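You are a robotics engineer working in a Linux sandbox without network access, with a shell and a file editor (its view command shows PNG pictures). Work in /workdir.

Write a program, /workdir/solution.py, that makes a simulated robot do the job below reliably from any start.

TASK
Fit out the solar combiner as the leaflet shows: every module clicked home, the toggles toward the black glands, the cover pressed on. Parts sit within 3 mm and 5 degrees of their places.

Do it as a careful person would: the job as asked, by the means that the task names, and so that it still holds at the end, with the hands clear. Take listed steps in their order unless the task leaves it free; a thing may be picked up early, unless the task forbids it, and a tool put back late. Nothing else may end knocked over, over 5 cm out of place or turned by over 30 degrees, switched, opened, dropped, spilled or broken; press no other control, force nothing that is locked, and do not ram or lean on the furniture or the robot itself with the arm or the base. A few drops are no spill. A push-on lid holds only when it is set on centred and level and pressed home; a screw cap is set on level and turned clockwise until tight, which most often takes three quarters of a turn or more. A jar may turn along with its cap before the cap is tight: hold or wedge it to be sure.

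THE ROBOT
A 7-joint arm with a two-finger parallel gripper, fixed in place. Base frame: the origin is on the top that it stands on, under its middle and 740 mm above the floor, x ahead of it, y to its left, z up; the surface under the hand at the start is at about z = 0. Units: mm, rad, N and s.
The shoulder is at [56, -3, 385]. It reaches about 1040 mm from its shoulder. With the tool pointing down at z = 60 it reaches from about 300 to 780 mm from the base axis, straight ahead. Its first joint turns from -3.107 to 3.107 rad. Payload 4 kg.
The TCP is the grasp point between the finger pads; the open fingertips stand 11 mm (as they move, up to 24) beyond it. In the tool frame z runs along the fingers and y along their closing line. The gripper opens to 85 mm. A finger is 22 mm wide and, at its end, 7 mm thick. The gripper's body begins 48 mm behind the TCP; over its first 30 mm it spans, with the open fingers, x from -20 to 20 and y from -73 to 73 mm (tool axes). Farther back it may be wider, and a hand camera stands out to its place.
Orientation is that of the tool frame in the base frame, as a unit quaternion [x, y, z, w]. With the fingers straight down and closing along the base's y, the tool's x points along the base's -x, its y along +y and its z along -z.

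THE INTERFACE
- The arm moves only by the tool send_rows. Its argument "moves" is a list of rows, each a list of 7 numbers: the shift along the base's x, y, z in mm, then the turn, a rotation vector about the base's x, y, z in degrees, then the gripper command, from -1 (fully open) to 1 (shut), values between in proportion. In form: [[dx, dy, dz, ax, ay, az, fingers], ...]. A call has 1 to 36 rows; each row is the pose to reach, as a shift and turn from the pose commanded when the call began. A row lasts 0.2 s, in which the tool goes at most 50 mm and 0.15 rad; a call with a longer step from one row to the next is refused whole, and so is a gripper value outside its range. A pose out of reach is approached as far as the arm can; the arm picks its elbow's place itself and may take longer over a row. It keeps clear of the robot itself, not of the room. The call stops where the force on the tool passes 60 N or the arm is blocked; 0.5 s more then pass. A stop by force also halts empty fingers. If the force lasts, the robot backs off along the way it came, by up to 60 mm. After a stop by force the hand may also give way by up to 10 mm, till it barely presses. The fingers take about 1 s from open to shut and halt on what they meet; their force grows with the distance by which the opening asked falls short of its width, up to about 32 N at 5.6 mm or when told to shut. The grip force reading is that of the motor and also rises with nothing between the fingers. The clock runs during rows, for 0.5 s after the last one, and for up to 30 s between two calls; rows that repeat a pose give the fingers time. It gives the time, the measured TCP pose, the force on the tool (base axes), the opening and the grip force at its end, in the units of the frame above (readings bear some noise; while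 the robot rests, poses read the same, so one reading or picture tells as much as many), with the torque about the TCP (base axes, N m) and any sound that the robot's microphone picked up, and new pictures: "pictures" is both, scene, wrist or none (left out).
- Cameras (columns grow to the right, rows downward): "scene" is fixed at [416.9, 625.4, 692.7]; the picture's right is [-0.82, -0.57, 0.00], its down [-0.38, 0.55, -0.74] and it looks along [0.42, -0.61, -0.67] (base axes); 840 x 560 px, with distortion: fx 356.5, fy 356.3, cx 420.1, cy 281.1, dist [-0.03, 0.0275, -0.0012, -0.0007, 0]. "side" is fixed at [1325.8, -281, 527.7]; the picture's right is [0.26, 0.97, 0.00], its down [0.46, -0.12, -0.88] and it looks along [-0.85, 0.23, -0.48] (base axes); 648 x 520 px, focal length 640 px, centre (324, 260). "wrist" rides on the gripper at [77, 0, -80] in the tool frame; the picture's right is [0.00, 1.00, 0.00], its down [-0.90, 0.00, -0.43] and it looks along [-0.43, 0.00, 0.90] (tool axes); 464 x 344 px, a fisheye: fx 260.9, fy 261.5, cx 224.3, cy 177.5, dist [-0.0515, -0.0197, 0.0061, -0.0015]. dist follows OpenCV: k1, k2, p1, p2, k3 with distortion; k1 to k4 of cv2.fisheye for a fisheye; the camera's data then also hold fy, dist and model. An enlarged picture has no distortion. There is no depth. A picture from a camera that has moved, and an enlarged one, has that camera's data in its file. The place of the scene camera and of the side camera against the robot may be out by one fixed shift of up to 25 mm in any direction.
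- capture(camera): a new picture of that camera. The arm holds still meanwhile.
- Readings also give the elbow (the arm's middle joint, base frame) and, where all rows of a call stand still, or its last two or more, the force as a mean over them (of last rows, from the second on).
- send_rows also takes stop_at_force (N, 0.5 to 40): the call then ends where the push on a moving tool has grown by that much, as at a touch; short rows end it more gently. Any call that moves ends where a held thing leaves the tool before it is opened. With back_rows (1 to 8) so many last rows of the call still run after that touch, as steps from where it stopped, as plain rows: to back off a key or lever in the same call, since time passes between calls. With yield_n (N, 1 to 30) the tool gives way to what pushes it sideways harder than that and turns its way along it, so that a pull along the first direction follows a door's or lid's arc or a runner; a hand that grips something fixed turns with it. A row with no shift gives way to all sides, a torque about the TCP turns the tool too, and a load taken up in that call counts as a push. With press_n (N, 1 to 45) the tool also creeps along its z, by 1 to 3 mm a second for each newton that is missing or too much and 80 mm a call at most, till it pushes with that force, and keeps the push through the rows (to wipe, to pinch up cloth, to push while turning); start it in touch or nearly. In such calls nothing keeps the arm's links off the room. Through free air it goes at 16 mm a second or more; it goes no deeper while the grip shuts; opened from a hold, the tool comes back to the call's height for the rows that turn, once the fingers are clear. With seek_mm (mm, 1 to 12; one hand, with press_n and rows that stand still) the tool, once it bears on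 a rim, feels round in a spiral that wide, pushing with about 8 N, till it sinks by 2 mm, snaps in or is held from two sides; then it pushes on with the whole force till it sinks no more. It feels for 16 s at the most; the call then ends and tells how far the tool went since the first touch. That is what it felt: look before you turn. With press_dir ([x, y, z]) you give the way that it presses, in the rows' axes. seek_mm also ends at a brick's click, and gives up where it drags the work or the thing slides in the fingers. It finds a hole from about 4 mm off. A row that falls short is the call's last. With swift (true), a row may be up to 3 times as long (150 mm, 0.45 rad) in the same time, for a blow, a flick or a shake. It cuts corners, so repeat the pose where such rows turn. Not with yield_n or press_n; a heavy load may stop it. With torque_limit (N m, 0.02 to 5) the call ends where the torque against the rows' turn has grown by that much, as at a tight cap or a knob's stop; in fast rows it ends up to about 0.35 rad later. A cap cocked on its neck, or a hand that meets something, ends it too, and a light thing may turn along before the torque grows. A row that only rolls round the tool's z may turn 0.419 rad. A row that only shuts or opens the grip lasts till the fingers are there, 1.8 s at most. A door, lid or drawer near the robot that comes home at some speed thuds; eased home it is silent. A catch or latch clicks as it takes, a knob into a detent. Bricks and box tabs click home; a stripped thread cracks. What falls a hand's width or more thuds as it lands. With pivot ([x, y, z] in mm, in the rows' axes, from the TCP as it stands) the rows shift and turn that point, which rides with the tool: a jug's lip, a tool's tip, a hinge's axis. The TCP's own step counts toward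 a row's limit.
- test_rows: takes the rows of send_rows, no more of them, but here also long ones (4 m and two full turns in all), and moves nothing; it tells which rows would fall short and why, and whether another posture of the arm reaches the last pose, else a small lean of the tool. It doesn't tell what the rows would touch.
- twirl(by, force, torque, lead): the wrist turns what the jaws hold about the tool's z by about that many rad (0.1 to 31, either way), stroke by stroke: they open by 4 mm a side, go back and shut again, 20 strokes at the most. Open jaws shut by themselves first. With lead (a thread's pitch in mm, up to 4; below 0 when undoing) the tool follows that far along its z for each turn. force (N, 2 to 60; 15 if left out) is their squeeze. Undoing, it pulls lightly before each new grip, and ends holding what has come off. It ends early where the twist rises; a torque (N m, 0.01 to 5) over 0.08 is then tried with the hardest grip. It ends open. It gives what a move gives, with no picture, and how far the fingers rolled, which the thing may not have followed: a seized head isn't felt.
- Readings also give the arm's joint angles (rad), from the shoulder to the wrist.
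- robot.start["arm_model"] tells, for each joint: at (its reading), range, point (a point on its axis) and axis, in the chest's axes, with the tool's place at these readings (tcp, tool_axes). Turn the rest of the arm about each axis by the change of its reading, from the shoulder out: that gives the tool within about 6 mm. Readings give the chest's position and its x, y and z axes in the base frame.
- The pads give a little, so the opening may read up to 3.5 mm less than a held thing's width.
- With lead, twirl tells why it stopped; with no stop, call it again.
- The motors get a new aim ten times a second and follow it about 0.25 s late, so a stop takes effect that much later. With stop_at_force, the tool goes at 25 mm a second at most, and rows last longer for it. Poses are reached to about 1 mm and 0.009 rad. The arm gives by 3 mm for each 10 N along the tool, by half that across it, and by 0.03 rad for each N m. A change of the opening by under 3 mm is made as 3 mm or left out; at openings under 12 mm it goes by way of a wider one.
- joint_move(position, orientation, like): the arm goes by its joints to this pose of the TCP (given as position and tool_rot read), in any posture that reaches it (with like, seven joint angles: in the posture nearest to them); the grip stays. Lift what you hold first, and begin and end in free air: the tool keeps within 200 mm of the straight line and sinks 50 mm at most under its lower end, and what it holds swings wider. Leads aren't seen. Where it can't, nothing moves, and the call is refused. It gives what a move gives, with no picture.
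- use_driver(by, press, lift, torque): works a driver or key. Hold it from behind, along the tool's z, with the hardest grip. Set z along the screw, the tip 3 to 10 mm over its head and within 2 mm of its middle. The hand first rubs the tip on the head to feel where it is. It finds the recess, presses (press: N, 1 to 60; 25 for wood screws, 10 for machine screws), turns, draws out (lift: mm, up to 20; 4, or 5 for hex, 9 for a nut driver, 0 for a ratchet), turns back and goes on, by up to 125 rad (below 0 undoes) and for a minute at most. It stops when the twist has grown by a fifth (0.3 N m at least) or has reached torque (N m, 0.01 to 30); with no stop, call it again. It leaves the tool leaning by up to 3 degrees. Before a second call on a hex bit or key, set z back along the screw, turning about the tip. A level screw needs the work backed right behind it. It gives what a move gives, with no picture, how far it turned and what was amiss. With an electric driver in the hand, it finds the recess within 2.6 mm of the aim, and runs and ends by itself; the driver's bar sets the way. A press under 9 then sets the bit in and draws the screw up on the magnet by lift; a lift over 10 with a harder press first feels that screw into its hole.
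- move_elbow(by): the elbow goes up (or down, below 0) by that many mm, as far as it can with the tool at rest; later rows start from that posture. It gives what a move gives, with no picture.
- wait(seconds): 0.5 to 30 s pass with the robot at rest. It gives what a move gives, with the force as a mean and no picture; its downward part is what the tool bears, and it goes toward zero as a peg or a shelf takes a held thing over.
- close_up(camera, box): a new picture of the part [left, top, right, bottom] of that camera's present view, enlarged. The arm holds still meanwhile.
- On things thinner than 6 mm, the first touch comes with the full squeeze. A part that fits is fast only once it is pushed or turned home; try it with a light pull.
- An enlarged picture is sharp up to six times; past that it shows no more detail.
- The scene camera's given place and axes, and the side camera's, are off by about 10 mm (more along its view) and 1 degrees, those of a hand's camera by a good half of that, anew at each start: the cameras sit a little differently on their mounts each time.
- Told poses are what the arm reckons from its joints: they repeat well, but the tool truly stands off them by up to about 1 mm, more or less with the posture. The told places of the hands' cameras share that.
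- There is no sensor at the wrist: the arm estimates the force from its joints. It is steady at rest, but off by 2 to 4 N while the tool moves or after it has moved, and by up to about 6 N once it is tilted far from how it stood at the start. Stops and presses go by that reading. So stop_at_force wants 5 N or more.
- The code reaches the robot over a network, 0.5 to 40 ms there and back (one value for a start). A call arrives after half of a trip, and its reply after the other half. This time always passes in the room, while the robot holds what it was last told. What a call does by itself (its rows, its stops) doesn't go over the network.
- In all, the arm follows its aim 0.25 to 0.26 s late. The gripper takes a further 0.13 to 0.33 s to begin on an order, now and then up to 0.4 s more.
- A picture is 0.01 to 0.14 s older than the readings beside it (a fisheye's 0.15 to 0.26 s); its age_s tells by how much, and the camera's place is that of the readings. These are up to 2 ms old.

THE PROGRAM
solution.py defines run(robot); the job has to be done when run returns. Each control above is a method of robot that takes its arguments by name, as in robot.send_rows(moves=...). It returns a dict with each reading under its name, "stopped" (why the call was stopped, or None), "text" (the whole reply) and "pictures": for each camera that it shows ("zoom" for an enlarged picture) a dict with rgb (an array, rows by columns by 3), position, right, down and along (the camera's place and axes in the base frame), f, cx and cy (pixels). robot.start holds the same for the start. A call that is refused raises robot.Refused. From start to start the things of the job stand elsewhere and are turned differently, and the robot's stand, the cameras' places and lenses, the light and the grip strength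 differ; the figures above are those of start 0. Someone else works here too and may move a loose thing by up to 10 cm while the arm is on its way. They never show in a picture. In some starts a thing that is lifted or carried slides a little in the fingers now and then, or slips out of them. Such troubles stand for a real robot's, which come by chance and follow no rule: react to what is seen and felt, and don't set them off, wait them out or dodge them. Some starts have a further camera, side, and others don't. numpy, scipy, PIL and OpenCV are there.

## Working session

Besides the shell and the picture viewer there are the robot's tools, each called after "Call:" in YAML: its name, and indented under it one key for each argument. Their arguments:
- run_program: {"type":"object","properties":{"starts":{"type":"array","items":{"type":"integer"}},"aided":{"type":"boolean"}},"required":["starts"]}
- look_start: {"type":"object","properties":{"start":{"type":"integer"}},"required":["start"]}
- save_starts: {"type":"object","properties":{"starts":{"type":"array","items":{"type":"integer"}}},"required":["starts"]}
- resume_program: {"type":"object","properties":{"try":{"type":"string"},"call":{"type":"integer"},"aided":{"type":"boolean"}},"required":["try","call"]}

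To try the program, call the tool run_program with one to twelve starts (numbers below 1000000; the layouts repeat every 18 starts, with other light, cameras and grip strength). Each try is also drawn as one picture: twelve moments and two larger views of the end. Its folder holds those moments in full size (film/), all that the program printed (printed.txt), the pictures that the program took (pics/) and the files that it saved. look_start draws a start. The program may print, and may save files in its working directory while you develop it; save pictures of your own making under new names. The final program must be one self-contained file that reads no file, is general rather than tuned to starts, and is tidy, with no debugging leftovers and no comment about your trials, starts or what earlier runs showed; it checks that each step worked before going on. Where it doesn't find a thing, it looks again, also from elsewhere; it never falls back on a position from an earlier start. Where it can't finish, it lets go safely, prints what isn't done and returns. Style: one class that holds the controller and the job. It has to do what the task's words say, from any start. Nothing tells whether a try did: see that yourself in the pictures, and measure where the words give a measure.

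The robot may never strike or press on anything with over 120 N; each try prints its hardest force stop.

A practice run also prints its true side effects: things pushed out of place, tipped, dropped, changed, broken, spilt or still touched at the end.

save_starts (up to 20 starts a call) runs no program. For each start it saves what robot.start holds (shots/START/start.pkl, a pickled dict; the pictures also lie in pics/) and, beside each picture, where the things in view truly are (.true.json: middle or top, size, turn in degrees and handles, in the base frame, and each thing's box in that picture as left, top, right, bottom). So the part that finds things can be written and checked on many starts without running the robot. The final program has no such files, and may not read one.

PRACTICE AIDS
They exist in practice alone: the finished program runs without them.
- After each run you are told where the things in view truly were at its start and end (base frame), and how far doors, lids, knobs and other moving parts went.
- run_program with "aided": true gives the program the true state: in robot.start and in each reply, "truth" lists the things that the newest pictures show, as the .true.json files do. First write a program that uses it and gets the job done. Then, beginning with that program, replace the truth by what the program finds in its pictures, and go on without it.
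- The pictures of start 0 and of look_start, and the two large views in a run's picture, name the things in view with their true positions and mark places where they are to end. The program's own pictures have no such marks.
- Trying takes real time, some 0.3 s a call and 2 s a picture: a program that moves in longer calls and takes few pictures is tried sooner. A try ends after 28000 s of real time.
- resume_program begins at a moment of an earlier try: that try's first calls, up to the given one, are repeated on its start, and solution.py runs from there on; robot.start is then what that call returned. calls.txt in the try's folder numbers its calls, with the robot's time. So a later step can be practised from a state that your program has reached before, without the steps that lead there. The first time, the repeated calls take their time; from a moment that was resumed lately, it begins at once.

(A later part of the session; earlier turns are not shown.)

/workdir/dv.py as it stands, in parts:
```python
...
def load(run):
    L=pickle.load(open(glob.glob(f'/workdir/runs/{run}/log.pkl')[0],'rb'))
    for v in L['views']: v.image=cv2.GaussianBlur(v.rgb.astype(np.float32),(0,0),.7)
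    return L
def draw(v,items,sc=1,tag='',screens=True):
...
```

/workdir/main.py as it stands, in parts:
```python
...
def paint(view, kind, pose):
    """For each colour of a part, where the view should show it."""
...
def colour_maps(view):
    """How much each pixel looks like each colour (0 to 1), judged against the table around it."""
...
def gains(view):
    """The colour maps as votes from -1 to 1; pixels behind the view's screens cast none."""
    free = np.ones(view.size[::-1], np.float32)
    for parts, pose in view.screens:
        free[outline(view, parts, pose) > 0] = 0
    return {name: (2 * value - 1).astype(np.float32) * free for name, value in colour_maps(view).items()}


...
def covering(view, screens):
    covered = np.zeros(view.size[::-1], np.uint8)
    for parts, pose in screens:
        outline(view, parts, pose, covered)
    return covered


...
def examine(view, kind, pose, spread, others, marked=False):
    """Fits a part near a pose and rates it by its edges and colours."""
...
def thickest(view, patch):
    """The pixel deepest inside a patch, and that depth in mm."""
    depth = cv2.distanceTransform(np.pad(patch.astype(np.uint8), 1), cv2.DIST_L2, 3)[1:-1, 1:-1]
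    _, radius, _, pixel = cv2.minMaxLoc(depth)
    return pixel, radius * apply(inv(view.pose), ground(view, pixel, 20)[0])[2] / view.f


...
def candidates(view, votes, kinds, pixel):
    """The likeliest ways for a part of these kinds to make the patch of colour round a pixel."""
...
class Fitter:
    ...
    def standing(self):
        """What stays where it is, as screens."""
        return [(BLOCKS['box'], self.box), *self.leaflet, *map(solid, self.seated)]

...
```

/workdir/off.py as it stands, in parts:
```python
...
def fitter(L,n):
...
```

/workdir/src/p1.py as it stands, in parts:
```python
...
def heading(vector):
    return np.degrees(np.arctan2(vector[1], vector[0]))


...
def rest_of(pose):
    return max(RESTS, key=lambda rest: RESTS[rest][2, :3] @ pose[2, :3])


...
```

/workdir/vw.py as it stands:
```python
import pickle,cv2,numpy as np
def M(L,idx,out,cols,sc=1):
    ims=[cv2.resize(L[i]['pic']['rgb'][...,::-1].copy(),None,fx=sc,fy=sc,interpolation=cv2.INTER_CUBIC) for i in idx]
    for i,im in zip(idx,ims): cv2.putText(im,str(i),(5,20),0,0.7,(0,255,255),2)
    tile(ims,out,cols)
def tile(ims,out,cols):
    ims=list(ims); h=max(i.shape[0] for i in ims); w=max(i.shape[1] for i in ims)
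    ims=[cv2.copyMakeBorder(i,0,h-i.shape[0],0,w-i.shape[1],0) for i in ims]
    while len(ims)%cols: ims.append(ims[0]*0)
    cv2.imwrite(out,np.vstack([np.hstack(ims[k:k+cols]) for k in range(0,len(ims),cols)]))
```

```bash
cd /workdir && cat src/p5.py
```

```text
    # ------------------------------------------------------------ planning

    def standing(self):
        """What stays where it is, as screens."""
        return [(BLOCKS['box'], self.box), *self.leaflet, *map(solid, self.seated)]

    def obstacles(self, *ignored):
        parts = [part for part in self.loose + self.seated if part not in ignored]
        return np.concatenate([self.fixed, placed(BLOCKS['box'], self.box), *map(bulk, parts)])

    def modules(self):
        """The room that the modules will take in the box."""
        return placed(blocks((-76, 77, -40, 40, 7, 52), (-76, 68, -23, 23, 52, 78)), self.box)

    def seat_of(self, kind):
        return self.box @ next(seat for name, seat in SEATS[len(self.seated):] if name == kind)

    def worn_out(self, tool):
        """Whether a handling with the tool at about this pose has failed twice."""
        return sum(near(tool, failed, 10, 12) for failed in self.failures) >= 2

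    def free_spots(self, kind, obstacles):
        """Roomy places in easy reach, between things that are known to stand on the table."""
        radius = np.linalg.norm(corners(BLOCKS[kind])[..., :2], axis=2).max()
        low, high = self.area + [[radius / 2], [-radius / 2]]
        rated = []
        for place in itertools.product(np.arange(low[0], high[0], 30), np.arange(low[1], high[1], 30), [0]):
            x, y, _ = apply(self.box, place)
            reach = np.hypot(x - SHOULDER[0], y)
            if 330 < reach < 690:
                room = clearance(placed(blocks((-1, 1, -1, 1, 0, 80)), shift(x, y)), obstacles, radius + 90)
                failed = sum(np.hypot(*(tool[:2, 3] - (x, y))) < 50 for tool in self.failures)
                rated.append((room - 0.15 * abs(reach - 520) - 40 * failed, (x, y)))
        spots = []
        for _, spot in sorted(rated, reverse=True):
            if len(spots) < 10 and all(np.hypot(*np.subtract(spot, other)) > 55 for other in spots):
                spots.append(spot)
        return spots

    def good_stage(self, kind, grip, rest, spots, obstacles, q, margin):
        """A pose to put a gripped part in from which it can be taken further; or None."""
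        later = np.r_[obstacles, self.modules()]
        return next((pose for pose in stages(kind, grip, rest, spots, obstacles, q, margin)
                     if workable(kind, pose, self.seat_of(kind), later)), None)

    def plan_fitting(self, part, margin, ignored=()):
        """A grip in which a part can go straight to its seat; or None."""
        if rest_of(part.pose) == 'upright':
            for pose, grip in ways_to_seat(part.kind, part.pose, self.seat_of(part.kind),
                                           self.obstacles(part, *ignored), margin):
                if not self.worn_out(pose @ grip.pose):
                    part.pose = pose
                    return SimpleNamespace(part=part, grip=grip, rest=None)
        return None

    def plan_staging(self, part, margin, ignored=()):
        """A grip in which a part can be turned toward upright, or else just moved to a better place; or None."""
        obstacles, rest = self.obstacles(part, *ignored), rest_of(part.pose)
        spots = self.free_spots(part.kind, obstacles)
        for new_rest in better_rests(rest) + [rest]:
            for grip in carrying_grips(part.kind, rest, new_rest):
                tool = part.pose @ grip.pose
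                if access(part.kind, part.pose, grip, obstacles, margin) and not self.worn_out(tool) and self.good_stage(
                        part.kind, grip, new_rest, spots, obstacles, posture(tool), 8) is not None:
                    return SimpleNamespace(part=part, grip=grip, rest=new_rest)
        return None

    def plan_clearing(self, part, margin):
        """A way to move a neighbour that keeps the hand from a part; or None."""
        close = sorted((other for other in self.loose if other is not part),
                       key=lambda other: clearance(bulk(other), bulk(part), 200))[:3]
        for count in (1, 2, 3):
            for group in itertools.combinations(close, count):
                if self.plan_fitting(part, margin, group) or self.plan_staging(part, margin, group):
                    plan = next(filter(None, (self.plan_staging(other, margin) for other in group)), None)
                    if plan:
                        return plan
        return None

    def plan(self, kind):
        """The next handling that brings a part of this kind nearer to its seat."""
        parts = sorted((part for part in self.loose if part.kind == kind),
                       key=lambda part: (TURNS_LEFT[rest_of(part.pose)], -part.merit))
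        for margin, planner, part in itertools.product(
                (3.0, 1.0), (self.plan_fitting, self.plan_staging, self.plan_clearing), parts):
            plan = planner(part, margin)
            if plan:
                return plan
        self.failures = []
        for part in parts:
            self.inspect(part)
        raise Trouble(f'no way to take a {kind}' if parts else f'no {kind} was found')

    # ------------------------------------------------------------ handling

    def confirm(self, part, planned, grip, radius):
        """Looks that the part is still where it was and that the way to it is still free."""
        self.note(self.picture(part.centre, radius))
        if part not in self.loose or np.linalg.norm(part.centre - apply(planned, middle(part.kind))) > 6:
            raise Trouble(f'the {part.kind} is not where it was')
        obstacles = self.obstacles(part)
        if clearance(placed(np.r_[HAND_BODY, fingers(grip.width, self.width)], part.pose @ grip.pose), obstacles) < 0:
            raise Trouble(f'something is in the way to the {part.kind}')

    def pick(self, part, grip):
        """Takes a part and lifts it above everything else."""
        planned, self.attempt = part.pose, part.pose @ grip.pose
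        way = next(filter(None, (access(part.kind, planned, grip, self.obstacles(part), gap) for gap in (3.0, 1.0))))
        self.travel(way.above)
        self.set_fingers(way.opening)
        self.confirm(part, planned, grip, 160)
        self.creep(part.pose @ grip.pose @ shift(z=-STANDOFF))
        self.confirm(part, planned, grip, 100)
        tool = part.pose @ grip.pose
        self.loose.remove(part)
        self.hints.append(part.centre)
        self.creep(tool @ shift(z=5 - STANDOFF))
        self.creep(tool)
        self.set_fingers(grip.width - SQUEEZE)
        if not -4.5 < self.reading['opening'] - grip.width < 3.5:
            raise Trouble(f'the fingers did not close on the {part.kind} as they should')
        self.hints.pop()
        self.held, self.grip, self.origin = Part(part.kind, inv(self.tool) @ part.pose, marked=part.marked), grip, part.pose
        self.creep(shift(*(way.lifted - planned @ grip.pose)[:3, 3]) @ tool, 20)
        self.creep(way.above, 20)
        self.check_hold(first=True)

    def holding(self):
        return self.reading['opening'] > self.width + 3.5

    def check_hold(self, first=False):
        """Looks how the part sits in the fingers: as it was taken, slid down, or knocked askew."""
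        kind, expected, axes = self.held.kind, self.tool @ self.held.pose, self.tool[:3, :3]
        view = self.picture(apply(expected, middle(kind)), 150 if kind == 'cover' else 75)
        if not self.holding():
            raise Trouble(f'the {kind} slipped out')
        lower = [shift(z=-slide) @ expected for slide in (0, 6, 12, 18)]
        guesses = [(0.0, fit(view, kind, expected, (0.5, 0.4, 0.3, 0.15, 0.3, 0.15), axes=axes)),
                   *[(0.08, fit(view, kind, pose, (0.5, 0.5, 2.5, 0.3, 0.3, 0.3))) for pose in lower[1:]],
                   *[(0.2, fit(view, kind, pose, (3, 0.4, 3, 0.3, 4, 0.3), axes=axes)) for pose in lower]]
        doubt, (pose, self.held.merit) = max(guesses, key=lambda guess: guess[1][1] - guess[0])
        if first or doubt:
            self.held.pose = inv(self.tool) @ pose
        return view

    def put_down(self, rest):
        """Sets the held part on a free spot: in that rest and handy for the next step, or else as it can."""
        kind, obstacles = self.held.kind, self.obstacles()
        grip = SimpleNamespace(pose=inv(self.held.pose), width=self.grip.width)
        spots = self.free_spots(kind, obstacles)
        rests = list(dict.fromkeys([rest, rest_of(self.origin), *RESTS_TO_TRY[kind]]))
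        options = itertools.chain(
            (self.good_stage(kind, grip, name, spots, obstacles, self.joints, 4) for name in rests),
            (pose for name in rests for pose in stages(kind, grip, name, spots, obstacles, self.joints, 1)))
        stage = next((pose for pose in options if pose is not None), None)
        if stage is None:
            raise Trouble(f'no place for the {kind}')
        way, self.attempt = access(kind, stage, grip, obstacles, 1), stage @ grip.pose
        self.travel(way.above)
        self.check_hold()
        self.creep(shift(z=LIFT) @ stage @ inv(self.held.pose))
        self.creep(shift(z=20) @ stage @ inv(self.held.pose))
        self.check_hold()
        self.move(shift(z=-3) @ stage @ inv(self.held.pose), step=3, stop_at_force=6)
        if not self.holding() or apply(self.tool, self.held.centre)[2] > apply(stage, middle(kind))[2] + 4:
            raise Trouble(f'the {kind} did not get down to the table')
        self.set_fingers(way.opening)
        part, self.held = Part(kind, stage, GOOD_MATCH, marked=self.held.marked, inspected=True), None
        self.loose.append(part)
        self.creep(self.aim @ shift(z=-STANDOFF))
        self.note(self.picture(part.centre, 100))
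        self.creep(way.above)

    def press(self, before):
        """Pushes straight down, harder and harder, till there is a click, and eases off."""
        give, start, extra = compliance(self.joints), self.tool, np.zeros(3)
        for load in (6, 12, 17, 22, 27, 32, 38):
            if self.clicked:
                break
            self.move(shift(*give @ (extra - load * UP)) @ start, hold=2)
            extra[:2] += 0.5 * (np.array(self.reading['ft_force']) - before)[:2]
        self.move(shift(*give @ (-14 * UP)) @ self.tool, hold=2)
        self.move(self.tool)

    def is_fast(self):
        """Whether the held part stays down under a light pull."""
        start, pull = self.tool, compliance(self.joints) @ (6 * UP)
        self.move(shift(*pull) @ start, hold=2)
        rise = self.tool[2, 3] - start[2, 3]
        self.move(shift(*-2 * pull) @ start, hold=2)
        self.move(start)
        return rise < 0.25 * pull[2] and self.holding()

    def push_home(self):
        """Lowers the held part into its seat, from a little beside its neighbour, and presses it in."""
        kind = self.held.kind
        seat = self.seat_of(kind)
        aside, level = (0, 20) if kind == 'cover' else (4, 34 if kind == 'cartridge' else 18)
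        self.attempt = None

        def at(x, y, z):
            return seat @ shift(x, y, z) @ inv(self.held.pose)

        def check_grip():
            self.check_hold()
            if not near(inv(self.held.pose), self.grip.pose, 4, 4):
                raise Trouble(f'the {kind} has moved in the fingers')

        self.travel(at(aside, 0, CARRY_HEIGHT))
        check_grip()
        self.creep(at(aside, 0, level))
        for x, y in ((0, 0), (-1, 0), (0, 1), (0, -1), (1.2, 0)):
            check_grip()
            before, self.clicked = np.array(self.reading['ft_force']), False
            for place, step in ((at(aside, y, 11), 30), (at(x, y, 9), 30), (at(x, y, -4), 1.5)):
                if not self.move(place, step, stop_at_force=7):
                    break
            if not self.holding():
                raise Trouble(f'the {kind} slipped out')
            if self.tool[2, 3] - at(0, 0, 0)[2, 3] < FIRST_TOUCH.get(kind, 1) + 2.5:
                self.press(before)
                if self.tool[2, 3] - at(0, 0, 0)[2, 3] < 3 and (self.clicked or self.is_fast()):
                    break
            self.creep(at(x, y, 10), 20)
            self.creep(at(aside, 0, level), 20)
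        else:
            raise Trouble(f'the {kind} did not click home')
        self.set_fingers(self.grip.width + 12)
        self.seated.append(Part(kind, seat))
        self.held = None
        self.move(shift(z=STANDOFF) @ self.aim, stop_at_force=15)
        self.check_seat()
        self.move(shift(z=CARRY_HEIGHT - STANDOFF) @ self.aim, stop_at_force=15)

    def check_seat(self):
        part = self.seated[-1]
        view = self.picture(part.centre, 130 if part.kind == 'cover' else 80)
        pose, merit = fit(view, part.kind, part.pose, (0.8, 0.8, 0.5, 0.4, 0.6, 0.4), self.standing()[:-1])
        return view, pose, merit

    def recover(self):
        """Gets the hand clear and empty after a step went wrong."""
        self.aim = self.tool
        self.move(self.aim, hold=3)
        if self.held and not self.holding():
            self.hints.append(apply(self.tool, self.held.centre) * [1, 1, 0] + 20 * UP)
            self.held = None
        lowest = apply(self.tool, [0, 0, 24])[2]
        if self.held:
            lowest = apply(self.tool @ self.held.pose, corners(BLOCKS[self.held.kind]))[..., 2].min()
        elif self.reading['grasp_force'] > 5:
            self.set_fingers(self.reading['opening'] + 12)
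        for higher in itertools.islice(raised(self.aim, max(CARRY_HEIGHT + 10 - lowest, 0)), 1):
            self.move(shift(z=min(higher[2, 3] - self.aim[2, 3], LIFT)) @ self.aim, stop_at_force=20)
            self.move(higher, stop_at_force=20)
        if self.held:
            self.check_hold()
            self.put_down(rest_of(self.tool @ self.held.pose))

    # ------------------------------------------------------------ the steps

    def plan_ahead(self, kind):
        """A way to move a later part that the modules would hem in; or None."""
        for part in self.loose:
            if part.kind != kind and clearance(bulk(part), self.modules(), 120) < 120:
                later = np.r_[self.obstacles(*self.loose), self.modules()]
                rest = rest_of(part.pose)
                if not any(access(part.kind, part.pose, grip, later, 4) for grip in carrying_grips(part.kind, rest, rest)):
                    plan = self.plan_staging(part, 3.0)
                    if plan:
                        return plan
        return None

    def step(self, kind):
        """One look or one handling toward fitting a part of this kind."""
        self.search(everywhere=all(part.kind != kind for part in self.loose) and not self.hints)
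        plan = self.plan_ahead(kind) or self.plan(kind)
        if not plan.part.inspected and (plan.part.merit < 0.8 or not plan.part.marked):
            return self.inspect(plan.part)
        self.pick(plan.part, plan.grip)
        if plan.rest:
            self.put_down(plan.rest)
        else:
            self.push_home()

    def survey(self):
        self.move(shift(z=max(0, 390 - self.aim[2, 3])) @ self.aim)
        self.find_box()
        self.search(everywhere=True)
        footprints = [apply(part.pose, corners(BLOCKS[part.kind])) for part in self.loose + [Part('box', self.box)]]
        points = apply(inv(self.box), np.concatenate(footprints).reshape(-1, 3))[:, :2]
        self.area = np.array([points.min(0), points.max(0)])

    def fit_out(self):
        troubled = False
        while len(self.seated) < len(SEATS):
            done, kind = len(self.seated), SEATS[len(self.seated)][0]
            for _ in range(14):
                try:
                    self.attempt = None
                    if troubled:
                        self.recover()
                    troubled = False
                    self.step(kind)
                except Trouble as trouble:
                    print(f'Trouble: {trouble}.')
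                    self.failures += [] if self.attempt is None else [self.attempt]
                    troubled = True
                if len(self.seated) > done:
                    self.failures = []
                    break
            else:
                raise Trouble(f'the {kind} could not be fitted')


def run(robot):
    fitter = Fitter(robot)
    fitter.survey()
    fitter.fit_out()
```

```bash
cd /workdir && cat dev1.py sol_dev.py lg.sh tr.sh sv.py off.py; ls; ls runs | tail -20
```

```text
import pickle,time,contextlib,traceback,sys
from lay import *
np.set_printoptions(suppress=True,precision=1,linewidth=170)
def r1(x): return np.round(np.array(x,float),1)
def six(p): return r1(np.r_[p[:3,3],rotvec(p[:3,:3])])
def tag(p): return f'{p.kind[:5]}:{rest_of(p.pose)[:2]}({p.centre[0]:.0f},{p.centre[1]:.0f}){p.merit:.2f}'+'*'*p.marked
class Dev(Fitter):
    verbose=False
    def say(s,*a): print(f'[{s.robot.n} {s.reading["time_s"]:.0f}s]',*a,flush=True)
    def picture(s,point,radius):
        v=super().picture(point,radius); v.rgb=s.robot.last['pictures']['zoom']['rgb']; v.tool=s.tool; v.q=s.joints; v.truth=s.robot.last.get('truth'); v.held=s.held and (s.held.kind,s.held.pose.copy()); v.n=s.robot.n; v.items=[]
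        v.seated=[(p.kind,p.pose) for p in s.seated]; v.known=[(p.kind,p.pose,p.merit,p.marked) for p in s.loose]
        s.views.append(v); return v
    def note(s,v):
        b=list(s.loose); super().note(v); v.items=[(p.kind,p.pose) for p in s.loose]
        g=[tag(p) for p in b if p not in s.loose]; n=[tag(p) for p in s.loose if p not in b]
        if g or n: s.say('  note','-',*g,'+',*n)
        v.maps=None
    def inspect(s,p): s.say('inspect',tag(p)); super().inspect(p)
    def pick(s,p,g): s.say('PICK',tag(p),'w',g.width,'tilt',round(np.degrees(np.arccos(min(1,-(p.pose@g.pose)[2,2]))))); super().pick(p,g)
    def put_down(s,rest): s.say('put_down',rest); super().put_down(rest)
    def push_home(s):
        s.say('push_home'); s.verbose=True; k=s.held.kind
        try: super().push_home(); s.say('SEATED',k)
        finally: s.verbose=False
    def check_seat(s):
        v,p,m=super().check_seat(); v.items=[(s.seated[-1].kind,p)]; s.say('  seat',six(inv(s.seated[-1].pose)@p),round(m,2),[(r1(apply(inv(s.seated[-1].pose),t['centre'])-middle(s.seated[-1].kind)).tolist(),t['tilt']) for t in v.truth or [] if np.linalg.norm(t['centre']-s.seated[-1].centre)<9])
    def check_hold(s,first=False):
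        a=s.held.pose; v=super().check_hold(first); s.say('  hold',six(inv(a)@s.held.pose),round(s.held.merit,2),'open',s.reading['opening']); v.items=[(s.held.kind,s.tool@s.held.pose)]
        return v
    def move(s,goal,*a,**k):
        ok=super().move(goal,*a,**k); r=s.reading
        p=inv(s.seat_of(s.held.kind))@s.tool@s.held.pose if s.verbose and s.held else None
        if p is not None and (p[2,3]<7 or not ok): s.say('    ~',six(p),'F',r1(r['ft_force']@s.box[:3,:3]),'M',r1(r['moment']@s.box[:3,:3]),(r['stopped'] or '')[:50],r.get('heard') or '')
        elif not ok or r.get('heard'): s.say('   stop' if not ok else '   heard',(r['stopped'] or r['text'][-150:]*(not ok))[:150],r.get('heard') or '')
        return ok
class Tap:
    def __init__(s,r): s.r=r; s.n=0; s.q=s.p=0
    def __getattr__(s,n):
        f=getattr(s.r,n)
        if n in('start','Refused'): return f
        def g(**k):
            try: s.last=f(**k)
            except s.r.Refused as e:
                print('REFUSED',n,e,{a:np.round(b,2).tolist() for a,b in k.items() if a not in('moves','camera')},'from',s.q,s.p); raise
            s.n+=1
            s.q=s.last.get('joint angles',s.q); s.p=s.last.get('position',s.p)
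            if n!='send_rows' and s.last.get('heard'): print('   HEARD',n,s.last['heard'])
            return s.last
        return g
def run(robot,res=None,job=None):
    t0=time.time(); end='done'
    if res: d=resumed(robot,*res)
    else: d=Dev(Tap(robot)); d.views=[]; d.start0=robot.start
    with open('out.txt','w') as f, contextlib.redirect_stdout(f):
        try:
            if not res: d.survey()
            if job: job(d)
            d.fit_out()
        except Exception as e: traceback.print_exc(file=f); end=repr(e)
    for v in d.views: v.image=None; v.maps=None
    st={k:v for k,v in d.start0.items() if k in('pictures','position','tool_rot')}
    pickle.dump(dict(views=d.views,box=d.box,mount=d.mount,leaflet=d.leaflet,fixed=d.fixed,area=d.area,start=st),open('log.pkl','wb'))
    o=open('out.txt').read()
    print(end,'seated',len(d.seated),'picks',o.count('PICK'),'troubles',o.count('Trouble:'),'cpu',round(time.process_time()),'wall',round(time.time()-t0))
def resumed(robot,run,n):
    """a Dev with the state that an earlier try had at call n"""
    L=pickle.load(open(f'/workdir/runs/{run}/log.pkl','rb')); v=[v for v in L['views'] if v.n<=n][-1]
    st=pickle.load(open(f'/workdir/shots/{int(run.split("start")[1])%36}/start.pkl','rb')) if 'start' not in L else L['start']
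    t=Tap(robot); d=Dev(SimpleNamespace(start=st)); d.robot=t; d.start0=st; t.n=n; d.views=[]
    d.reading=robot.start if 'tool_rot' in robot.start else t.wait(seconds=0.5); d.aim=d.tool
    d.box,d.fixed,d.leaflet,d.area,d.mount=L['box'],L['fixed'],L['leaflet'],L['area'],L['mount']
    d.loose=[Part(*k) for k in v.known]; d.seated=[Part(*k) for k in v.seated]
    if v.held:
        d.held=Part(*v.held); w=min((z[2] for z in ZONES[d.held.kind]),key=lambda w:abs(w-d.reading['opening']))
        d.grip=SimpleNamespace(pose=inv(d.held.pose),width=w); d.width=w-SQUEEZE; d.origin=resting(d.held.kind,'upright',0,(500,0))
    else: d.width=min(85,d.reading['opening'])
    return d
def truth(d,name=''):
    r=d.robot.send_rows(moves=[[0,0,0,0,0,0,1-2*d.width/85]],pictures='both')
    print('  truth',[(t['name'][-7:],r1(apply(inv(d.box),t['centre'])).tolist(),t['tilt']) for t in r['truth'] if name in t['name'] and abs(apply(inv(d.box),t['centre'])[1])<40])
import sys; sys.path.insert(0,'/workdir')
from dev1 import run
#!/bin/sh
# short log of a run
grep -v '    ~' runs/$1/out.txt | grep -v 'hold \[ *-\?0\.[0-9]* *-\?0\.[0-9]* *-\?0\.[0-9]* .*\] 0\.[6-9]' | sed 's/; the commanded pose.*//' | cut -c1-${2:-140}
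#!/bin/sh
# troubles of runs
for r in runs/$1_start*; do echo "== $r"; grep -h -e Trouble -e REFUSED -e Error -e HEARD $r/out.txt | cut -c1-${2:-90} | sed 's/ {.*//' | sort | uniq -c | sort -rn | head -${3:-8}; done
from dv import *
import sys
L=load(sys.argv[1]); ims=[]; A=sys.argv[2:]; maps='m' in A; A=[a for a in A if a!='m']
def want(n): return any(int(a.split('-')[0])<=n<=int(a.split('-')[-1]) for a in A)
for v in L['views']:
    if want(v.n):
        ims.append(draw(v,v.items,1,v.n))
        if maps: ims.append(mapim(v))
print([v.n for v in L['views'] if want(v.n)])
tile(ims[:12],'v/a.png',min(4,len(ims)))
from dv import *
def fitter(L,n):
    v=[v for v in L['views'] if v.n<=n][-1]
    f=Fitter.__new__(Fitter); f.box=L['box']; f.fixed=L['fixed']; f.leaflet=L['leaflet']; f.area=L['area']; f.mount=L['mount']
    f.loose=[Part(*k) for k in v.known]; f.seated=[Part(*k) for k in v.seated]; f.hints=[]
    f.held=v.held and Part(*v.held); f.aim=v.tool
    q=getattr(v,'q',None); q=posture(v.tool) if q is None else q
    f.reading={'tool_rot':Rotation.from_matrix(v.tool[:3,:3]).as_quat(),'position':v.tool[:3,3],'joint angles':q}
    return f,v
__pycache__
boxes.pkl
build.sh
chk.py
dev1.py
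dv.py
ex.py
kin.py
lay.py
lg.sh
m1.pkl
m1.py
m2.pkl
m2.py
m3.pkl
m3.py
main.py
meas.py
mock.py
mock1.txt
mock2.txt
mont.py
off.py
pics
rect.py
runs
shots
sol_dev.py
solution.py
src
start0
stf.py
sv.py
t1.py
t10.py
t11.py
t2.py
t3.py
t3b.py
t4.py
t5.py
t6.py
t7.py
t8.py
t9.py
tr.sh
v
vw.py
why.py
014_start13
015_start8
016_start8
017_start8
018_start8
019_start8
020_start0
020_start1
020_start2
020_start4
021_start4
022_start4
023_start4
024_start4
025_start10
025_start13
026_start1
026_start10
026_start15
026_start2
```

```bash
cd /workdir && cat dv.py; ./lg.sh 026_start15 | sed -n '/\[39[0-9] /,$p' | head -120
```

```text
import pickle,time,glob
from main import *
from vw import tile
np.set_printoptions(precision=2,suppress=True,linewidth=160)
def load(run):
    L=pickle.load(open(glob.glob(f'/workdir/runs/{run}/log.pkl')[0],'rb'))
    for v in L['views']: v.image=cv2.GaussianBlur(v.rgb.astype(np.float32),(0,0),.7)
    return L
def draw(v,items,sc=1,tag='',screens=True):
    im=cv2.resize(v.rgb[...,::-1].copy(),None,fx=sc,fy=sc,interpolation=cv2.INTER_CUBIC)
    if screens:
        for parts,pose in v.screens:
            m=cv2.resize(outline(v,parts,pose),None,fx=sc,fy=sc); cv2.drawContours(im,cv2.findContours(m,0,1)[0],-1,(255,0,255))
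    for kind,pose,*c in items:
        P,H=edges(kind)[:2]; ok=~hidden(P,apply(inv(pose),v.pose[:3,3]),BLOCKS[kind][COLOURS[kind]!='glass'])
        for a,b in zip(project(v,apply(pose,(P-H*.6)[ok])),project(v,apply(pose,(P+H*.6)[ok]))):
            if abs(np.r_[a,b]).max()<3000: cv2.line(im,tuple((((a+.5)*sc-.5)*16).astype(int)),tuple((((b+.5)*sc-.5)*16).astype(int)),c[0] if c else (0,0,255),1,cv2.LINE_AA,4)
    cv2.putText(im,str(tag),(5,20),0,.6,(0,255,255),2)
    return im
def mapim(v):
    m=colour_maps(v); C=dict(table=(90,90,0),white=(255,255,255),dark=(140,0,140),orange=(0,120,255),yellow=(0,255,255),blue=(255,0,0),red=(0,0,255),green=(0,255,0))
    im=np.zeros(v.rgb.shape,np.float32)
    for k,c in C.items(): im=im*(1-m[k][...,None])+m[k][...,None]*np.array(c)
    return im.astype(np.uint8)
[391 652s]   seat [ 0.1  0.5  0.   0.  -0.   0. ] 0.58 [([2.1, 0.5, 0.4], 0)]
[392 655s] SEATED cartridge
[392 655s] inspect cartr:le(545,118)0.63
[395 665s]   note - + cartr:le(545,118)0.91
[399 675s]   note - + cartr:le(544,118)0.88
[402 682s]   note - + cartr:le(544,120)0.76
[405 690s]   note - + cartr:le(545,117)0.92
[405 690s] PICK cartr:le(545,117)0.92 w 45 tilt 0
[419 711s]   hold [-1.9  0.3  0.5  0.   0.1  0.1] 0.73 open 44.8
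[419 711s] put_down left
[432 735s] PICK cartr:le(423,465)0.90 w 45 tilt 45
[447 762s] put_down upright
[456 784s]    stop stopped in row 9: the force on the tool changed by as much as was asked
[461 794s] PICK cartr:up(423,465)0.75 w 45 tilt 0
[466 806s]   note - cartr:up(423,465)0.75 + cartr:ov(423,466)0.83
Trouble: the cartridge is not where it was.
[469 810s] inspect cartr:ov(423,466)0.83
[472 815s]   note - + cartr:ov(423,467)0.74
[475 826s]   note - + cartr:ov(423,463)0.69
[479 835s]   note - + cartr:ov(421,466)0.65
[483 844s]   note - + cartr:ov(424,465)0.72
[483 844s] PICK cartr:ov(424,465)0.72 w 45 tilt 45
[498 874s] put_down left
[508 894s]    stop stopped in row 9: the force on the tool changed by as much as was asked
[513 902s] PICK cartr:le(378,423)0.55 w 45 tilt 45
[521 917s]   note - cartr:le(380,424)0.67 +
Trouble: the cartridge is not where it was.
[530 932s]   note - + cartr:le(379,423)0.96
[530 932s] inspect cartr:le(379,423)0.96
[536 947s]   note - + cartr:le(378,422)0.75
[539 953s]   note - + cartr:le(379,425)0.79
[543 961s]   note - + cartr:le(382,422)0.82*
[543 961s] PICK cartr:le(382,422)0.82* w 45 tilt 45
[550 978s]   note - cartr:le(381,423)0.65* +
Trouble: the cartridge is not where it was.
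[556 989s]   note - + surge:fr(378,424)0.60
[559 993s]   note - surge:fr(378,424)0.60 + cartr:le(379,424)0.92
[559 993s] inspect cartr:le(379,424)0.92
[565 1008s]   note - + cartr:le(378,422)0.73
[568 1014s]   note - + cartr:le(379,425)0.76
[572 1022s]   note - + cartr:le(382,422)0.79
[572 1022s] PICK cartr:le(382,422)0.79 w 45 tilt 45
[588 1050s]   hold [-2.5 -0.1 -0.2  0.  -0.  -0. ] 0.86 open 44.8
[588 1050s] put_down upright
REFUSED joint_move it found no way there; nothing moved {'position': [468.29, 485.45, 192.59], 'like': [1.2, 0.87, 0.0, 1.59, 1.22, 0.77, 0.
[593 1064s]   hold [ 1.9  0.1 -1.  -0.  -1.4  0. ] 0.91 open 44.8
[603 1083s] PICK cartr:up(487,486)0.65 w 45 tilt 0
[608 1091s]   note - cartr:up(487,486)0.65 + cartr:ov(487,487)0.78
Trouble: the cartridge is not where it was.
[611 1097s] inspect cartr:ov(487,487)0.78
[614 1110s]   note - + cartr:ov(485,486)0.66
[620 1125s]   note - + cartr:ov(488,486)0.64
[624 1135s]   note - + cartr:ov(484,489)0.61
[624 1135s] PICK cartr:ov(484,489)0.61 w 45 tilt 45
[638 1166s] put_down left
REFUSED joint_move it found no way there; nothing moved {'position': [331.44, 379.9, 185.35], 'like': [1.44, 0.72, 0.0, 2.08, 1.37, 0.8, 0.4
[648 1187s]    stop stopped in row 9: the force on the tool changed by as much as was asked
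[652 1191s]   note - cartr:le(338,379)0.60 +
Traceback (most recent call last):
  File "/workdir/dev1.py", line 59, in run
    d.fit_out()
  File "/workdir/main.py", line 1411, in fit_out
    raise Trouble(f'the {kind} could not be fitted')
main.Trouble: the cartridge could not be fitted
```

```bash
cd /workdir && python3 sv.py 026_start15 392-410 m
```

```text
[395, 399, 402, 405, 409]
```

View /workdir/v/a.png

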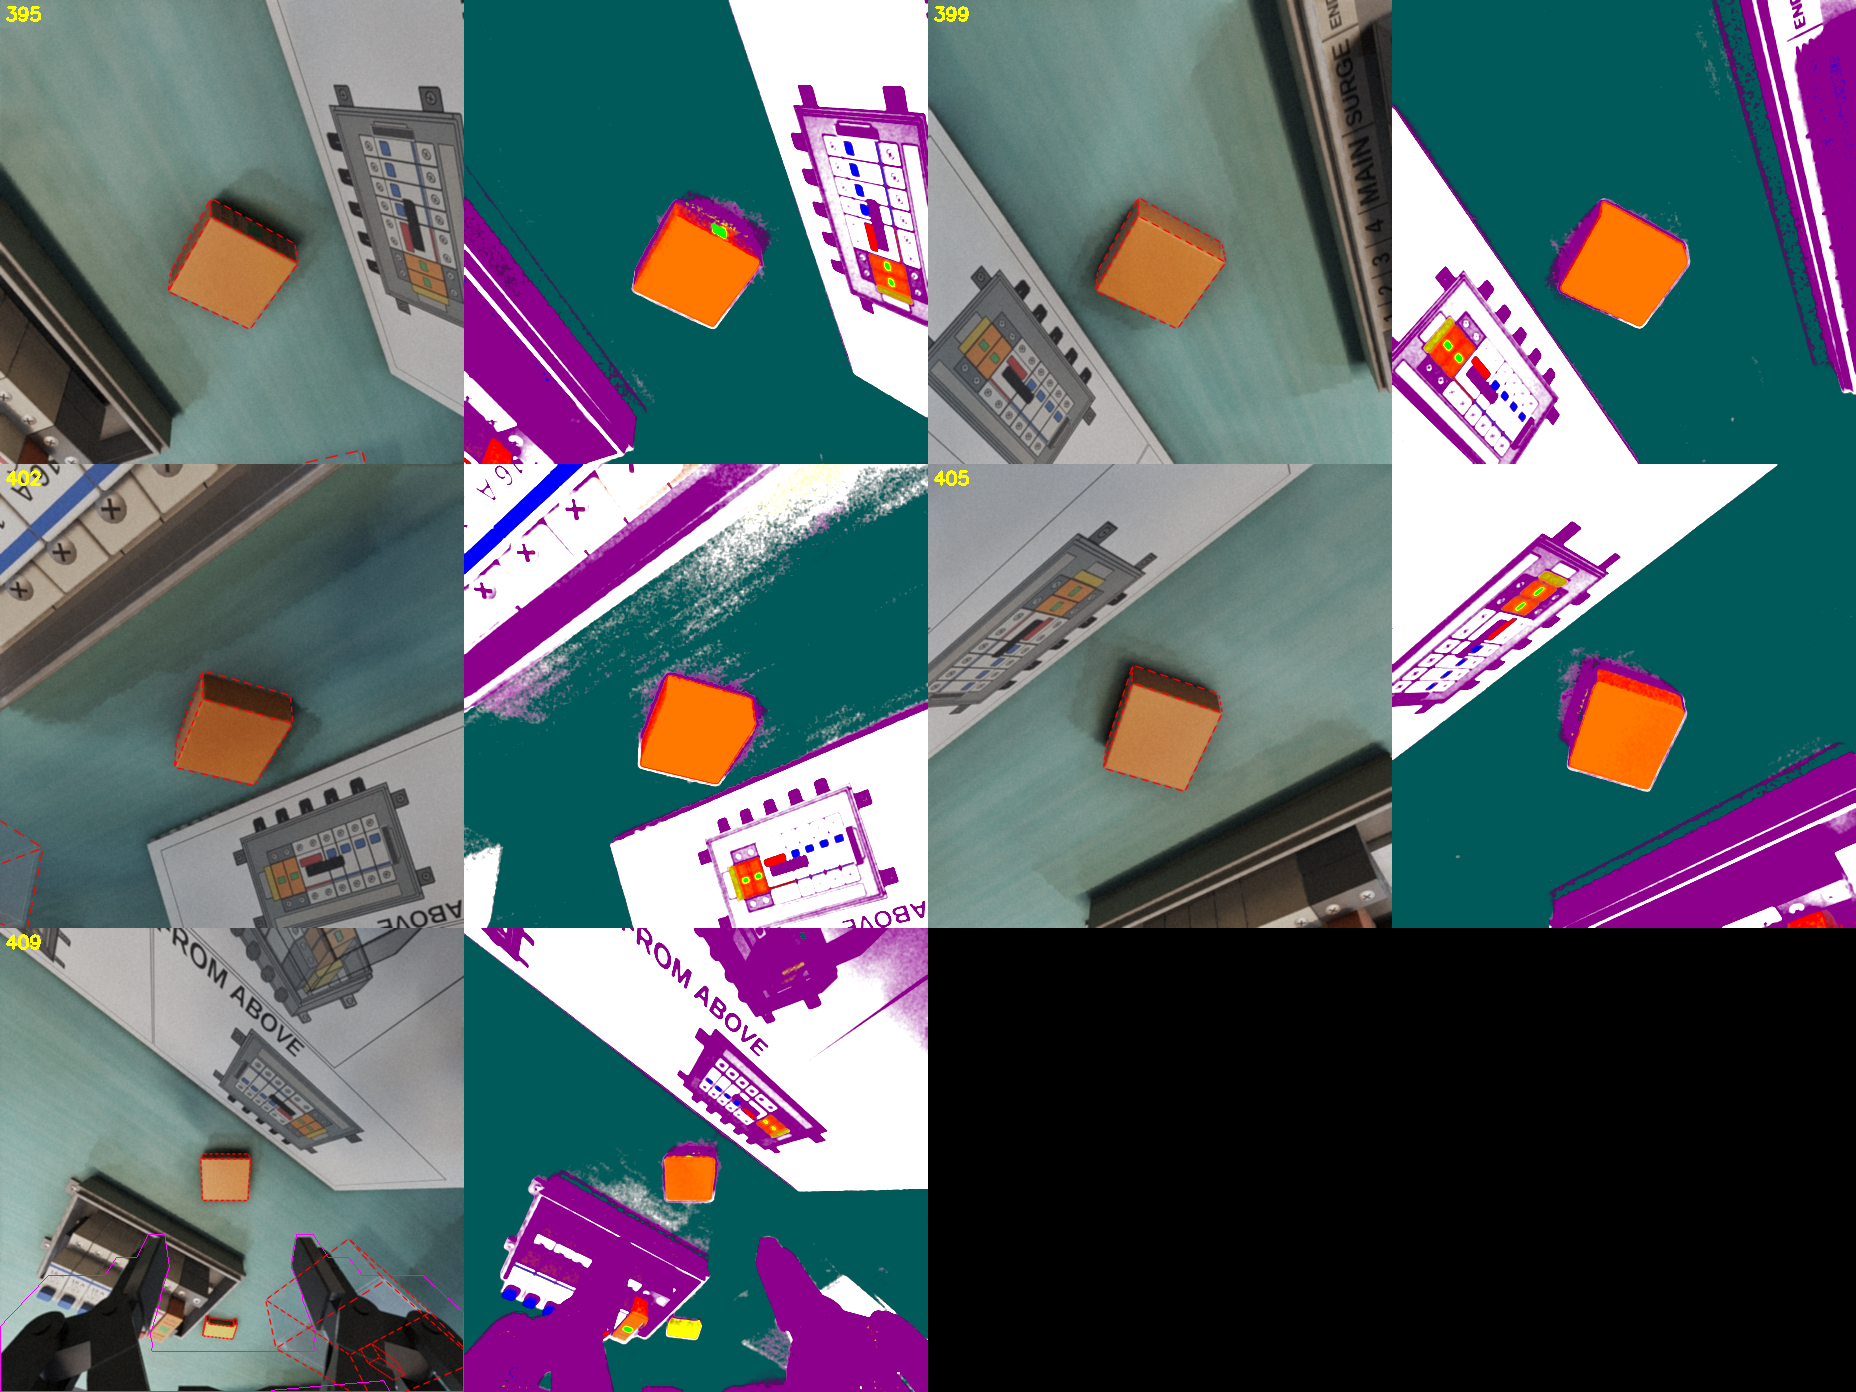

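```bash
cd /workdir && cat > t12.py <<'E'
from off import *
import sys
L=load(sys.argv[1]); n=int(sys.argv[2]); f,v=fitter(L,n)
votes=gains(v); others=f.standing()
covered=covering(v,v.screens+others)
patch=(votes['vivid']>.2).astype(np.uint8)
pixel,depth=thickest(v,patch>covered); print(pixel,depth)
T=[t for t in v.truth if 'cartr' in t['name']]; print(T)
ims=[]
for kind,pose in candidates(v,votes,('cartridge',),pixel):
    p=examine(v,kind,pose,(3,3,.4,.15,.15,7),others); q,m=fit(v,kind,pose,(3,3,.4,.15,.15,7),others)
    g=paint(v,kind,p.pose)['green']; core=cv2.erode(g.astype(np.uint8),np.ones((3,3)))>0
    print(rest_of(pose),round(heading(pose[:3,2])),p.centre,round(m,2),round(p.merit,2),p.marked,g.sum(),core.sum(),colour_maps(v)['green'][core].mean() if core.any() else None, 14/(np.linalg.norm(p.centre-v.pose[:3,3])/v.f)**2)
    im=draw(v,[(kind,p.pose)],2,round(p.merit,2)); x,y=np.array(pixel)*2; ims.append(im[max(y-230,0):y+230,max(x-230,0):x+230])
tile(ims[:8],'v/a.png',4)
E
python3 t12.py 026_start15 395
```

```text
(229, 271) 19.902942566846576
[{'name': 'surge cartridge', 'centre': [545.0, 117.0, 9.0], 'size': [18.0, 45.0, 42.0], 'yaw': 170.0, 'tilt': 90, 'foot_top_z': [0.0, 18.0]}, {'name': 'surge cartridge', 'centre': [419.0, 200.0, 50.0], 'size': [18.0, 45.0, 42.0], 'yaw': -135.0, 'tilt': 0, 'foot_top_z': [29.0, 72.0]}]
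left -96 [544.28 119.91   8.85] 0.62 0.62 False 0 0 None 58.44892309392759
left 180 [545.46 118.31   8.75] 0.91 0.91 False 0 0 None 58.52532486920915
front -102 [551.5  124.46  22.5 ] 0.45 0.38 False 0 0 None 66.1071136007353
front -78 [551.79 125.23  22.53] 0.27 0.23 False 0 0 None 66.2604888613946
left 156 [545.48 116.96   8.84] 0.38 0.38 False 0 0 None 58.448911755262024
over -90 [550.52 122.75  21.07] 0.3 0.25 False 0 0 None 65.06824163129335
over 90 [550.5  122.77  21.07] 0.3 0.26 False 0 0 None 65.06558407110309
left -12 [545.57 118.29   8.77] 0.85 0.97 True 193 124 0.848121 58.55254844206069
front 114 [553.05 122.06  22.5 ] 0.22 0.19 False 0 0 None 66.26591769856519
over -66 [552.68 120.43  21.05] 0.25 0.21 False 0 0 None 65.35923150131646
over 114 [552.72 120.21  21.05] 0.22 0.19 False 0 0 None 65.3491264218165
front 138 [558.47 123.28  22.47] 0.32 0.28 False 0 0 None 67.71122030305776
```

```bash
cd /workdir && python3 sv.py 026_start15 512-550
```

```text
[512, 518, 521, 527, 530, 533, 536, 539, 543, 547, 550]
```

View /workdir/v/a.png

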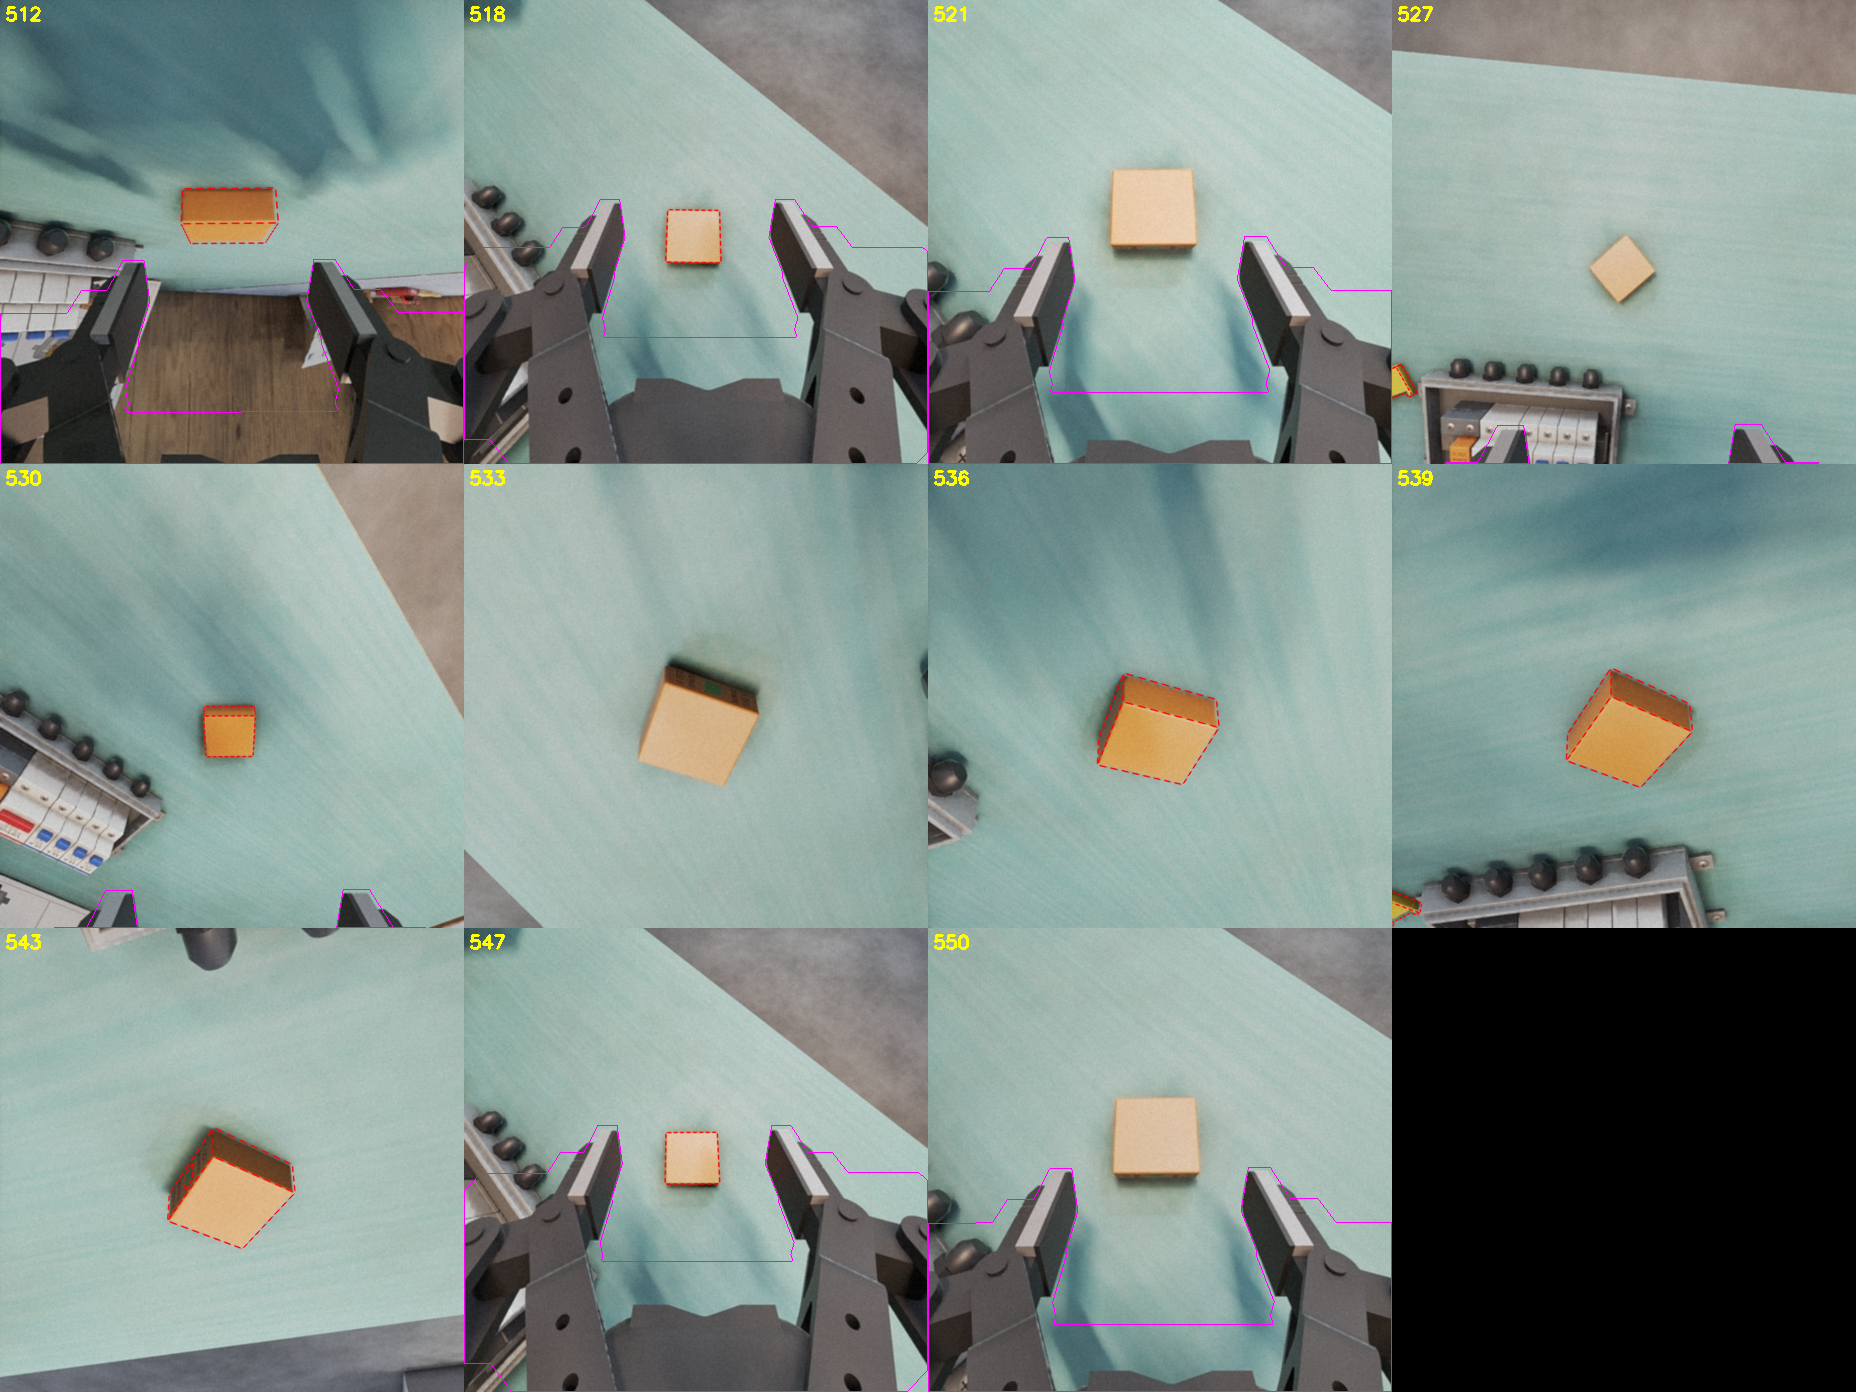

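```bash
cd /workdir && cat > t13.py <<'E'
from off import *
import sys,os
import matplotlib; matplotlib.use('Agg'); import matplotlib.pyplot as plt
E
python3 t13.py 2>&1 | tail -1; ls -la runs/*/log.pkl | awk '{print $5/1e6,$9}' | tail -30; df -h /workdir | tail -1
```

```text
ModuleNotFoundError: No module named 'matplotlib'
10.3794 runs/011_start14/log.pkl
12.3252 runs/012_start0/log.pkl
12.3248 runs/012_start10/log.pkl
12.3247 runs/012_start13/log.pkl
12.3248 runs/012_start16/log.pkl
12.3247 runs/012_start19/log.pkl
12.3247 runs/012_start22/log.pkl
12.3245 runs/012_start23/log.pkl
10.3789 runs/012_start24/log.pkl
12.3251 runs/012_start3/log.pkl
11.6761 runs/012_start6/log.pkl
12.3251 runs/012_start7/log.pkl
12.3252 runs/012_start9/log.pkl
7.13789 runs/013_start13/log.pkl
12.9773 runs/014_start13/log.pkl
21.415 runs/015_start8/log.pkl
13.6277 runs/016_start8/log.pkl
7.77275 runs/017_start8/log.pkl
100.64 runs/018_start8/log.pkl
94.8141 runs/020_start0/log.pkl
141.56 runs/020_start1/log.pkl
71.4236 runs/020_start2/log.pkl
126.614 runs/020_start4/log.pkl
26.2816 runs/024_start4/log.pkl
6.48952 runs/025_start10/log.pkl
6.48963 runs/025_start13/log.pkl
91.2239 runs/026_start1/log.pkl
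89.2684 runs/026_start10/log.pkl
93.7888 runs/026_start15/log.pkl
99.0127 runs/026_start2/log.pkl
/dev/vda        252G  3.7G   78G   5% /
```

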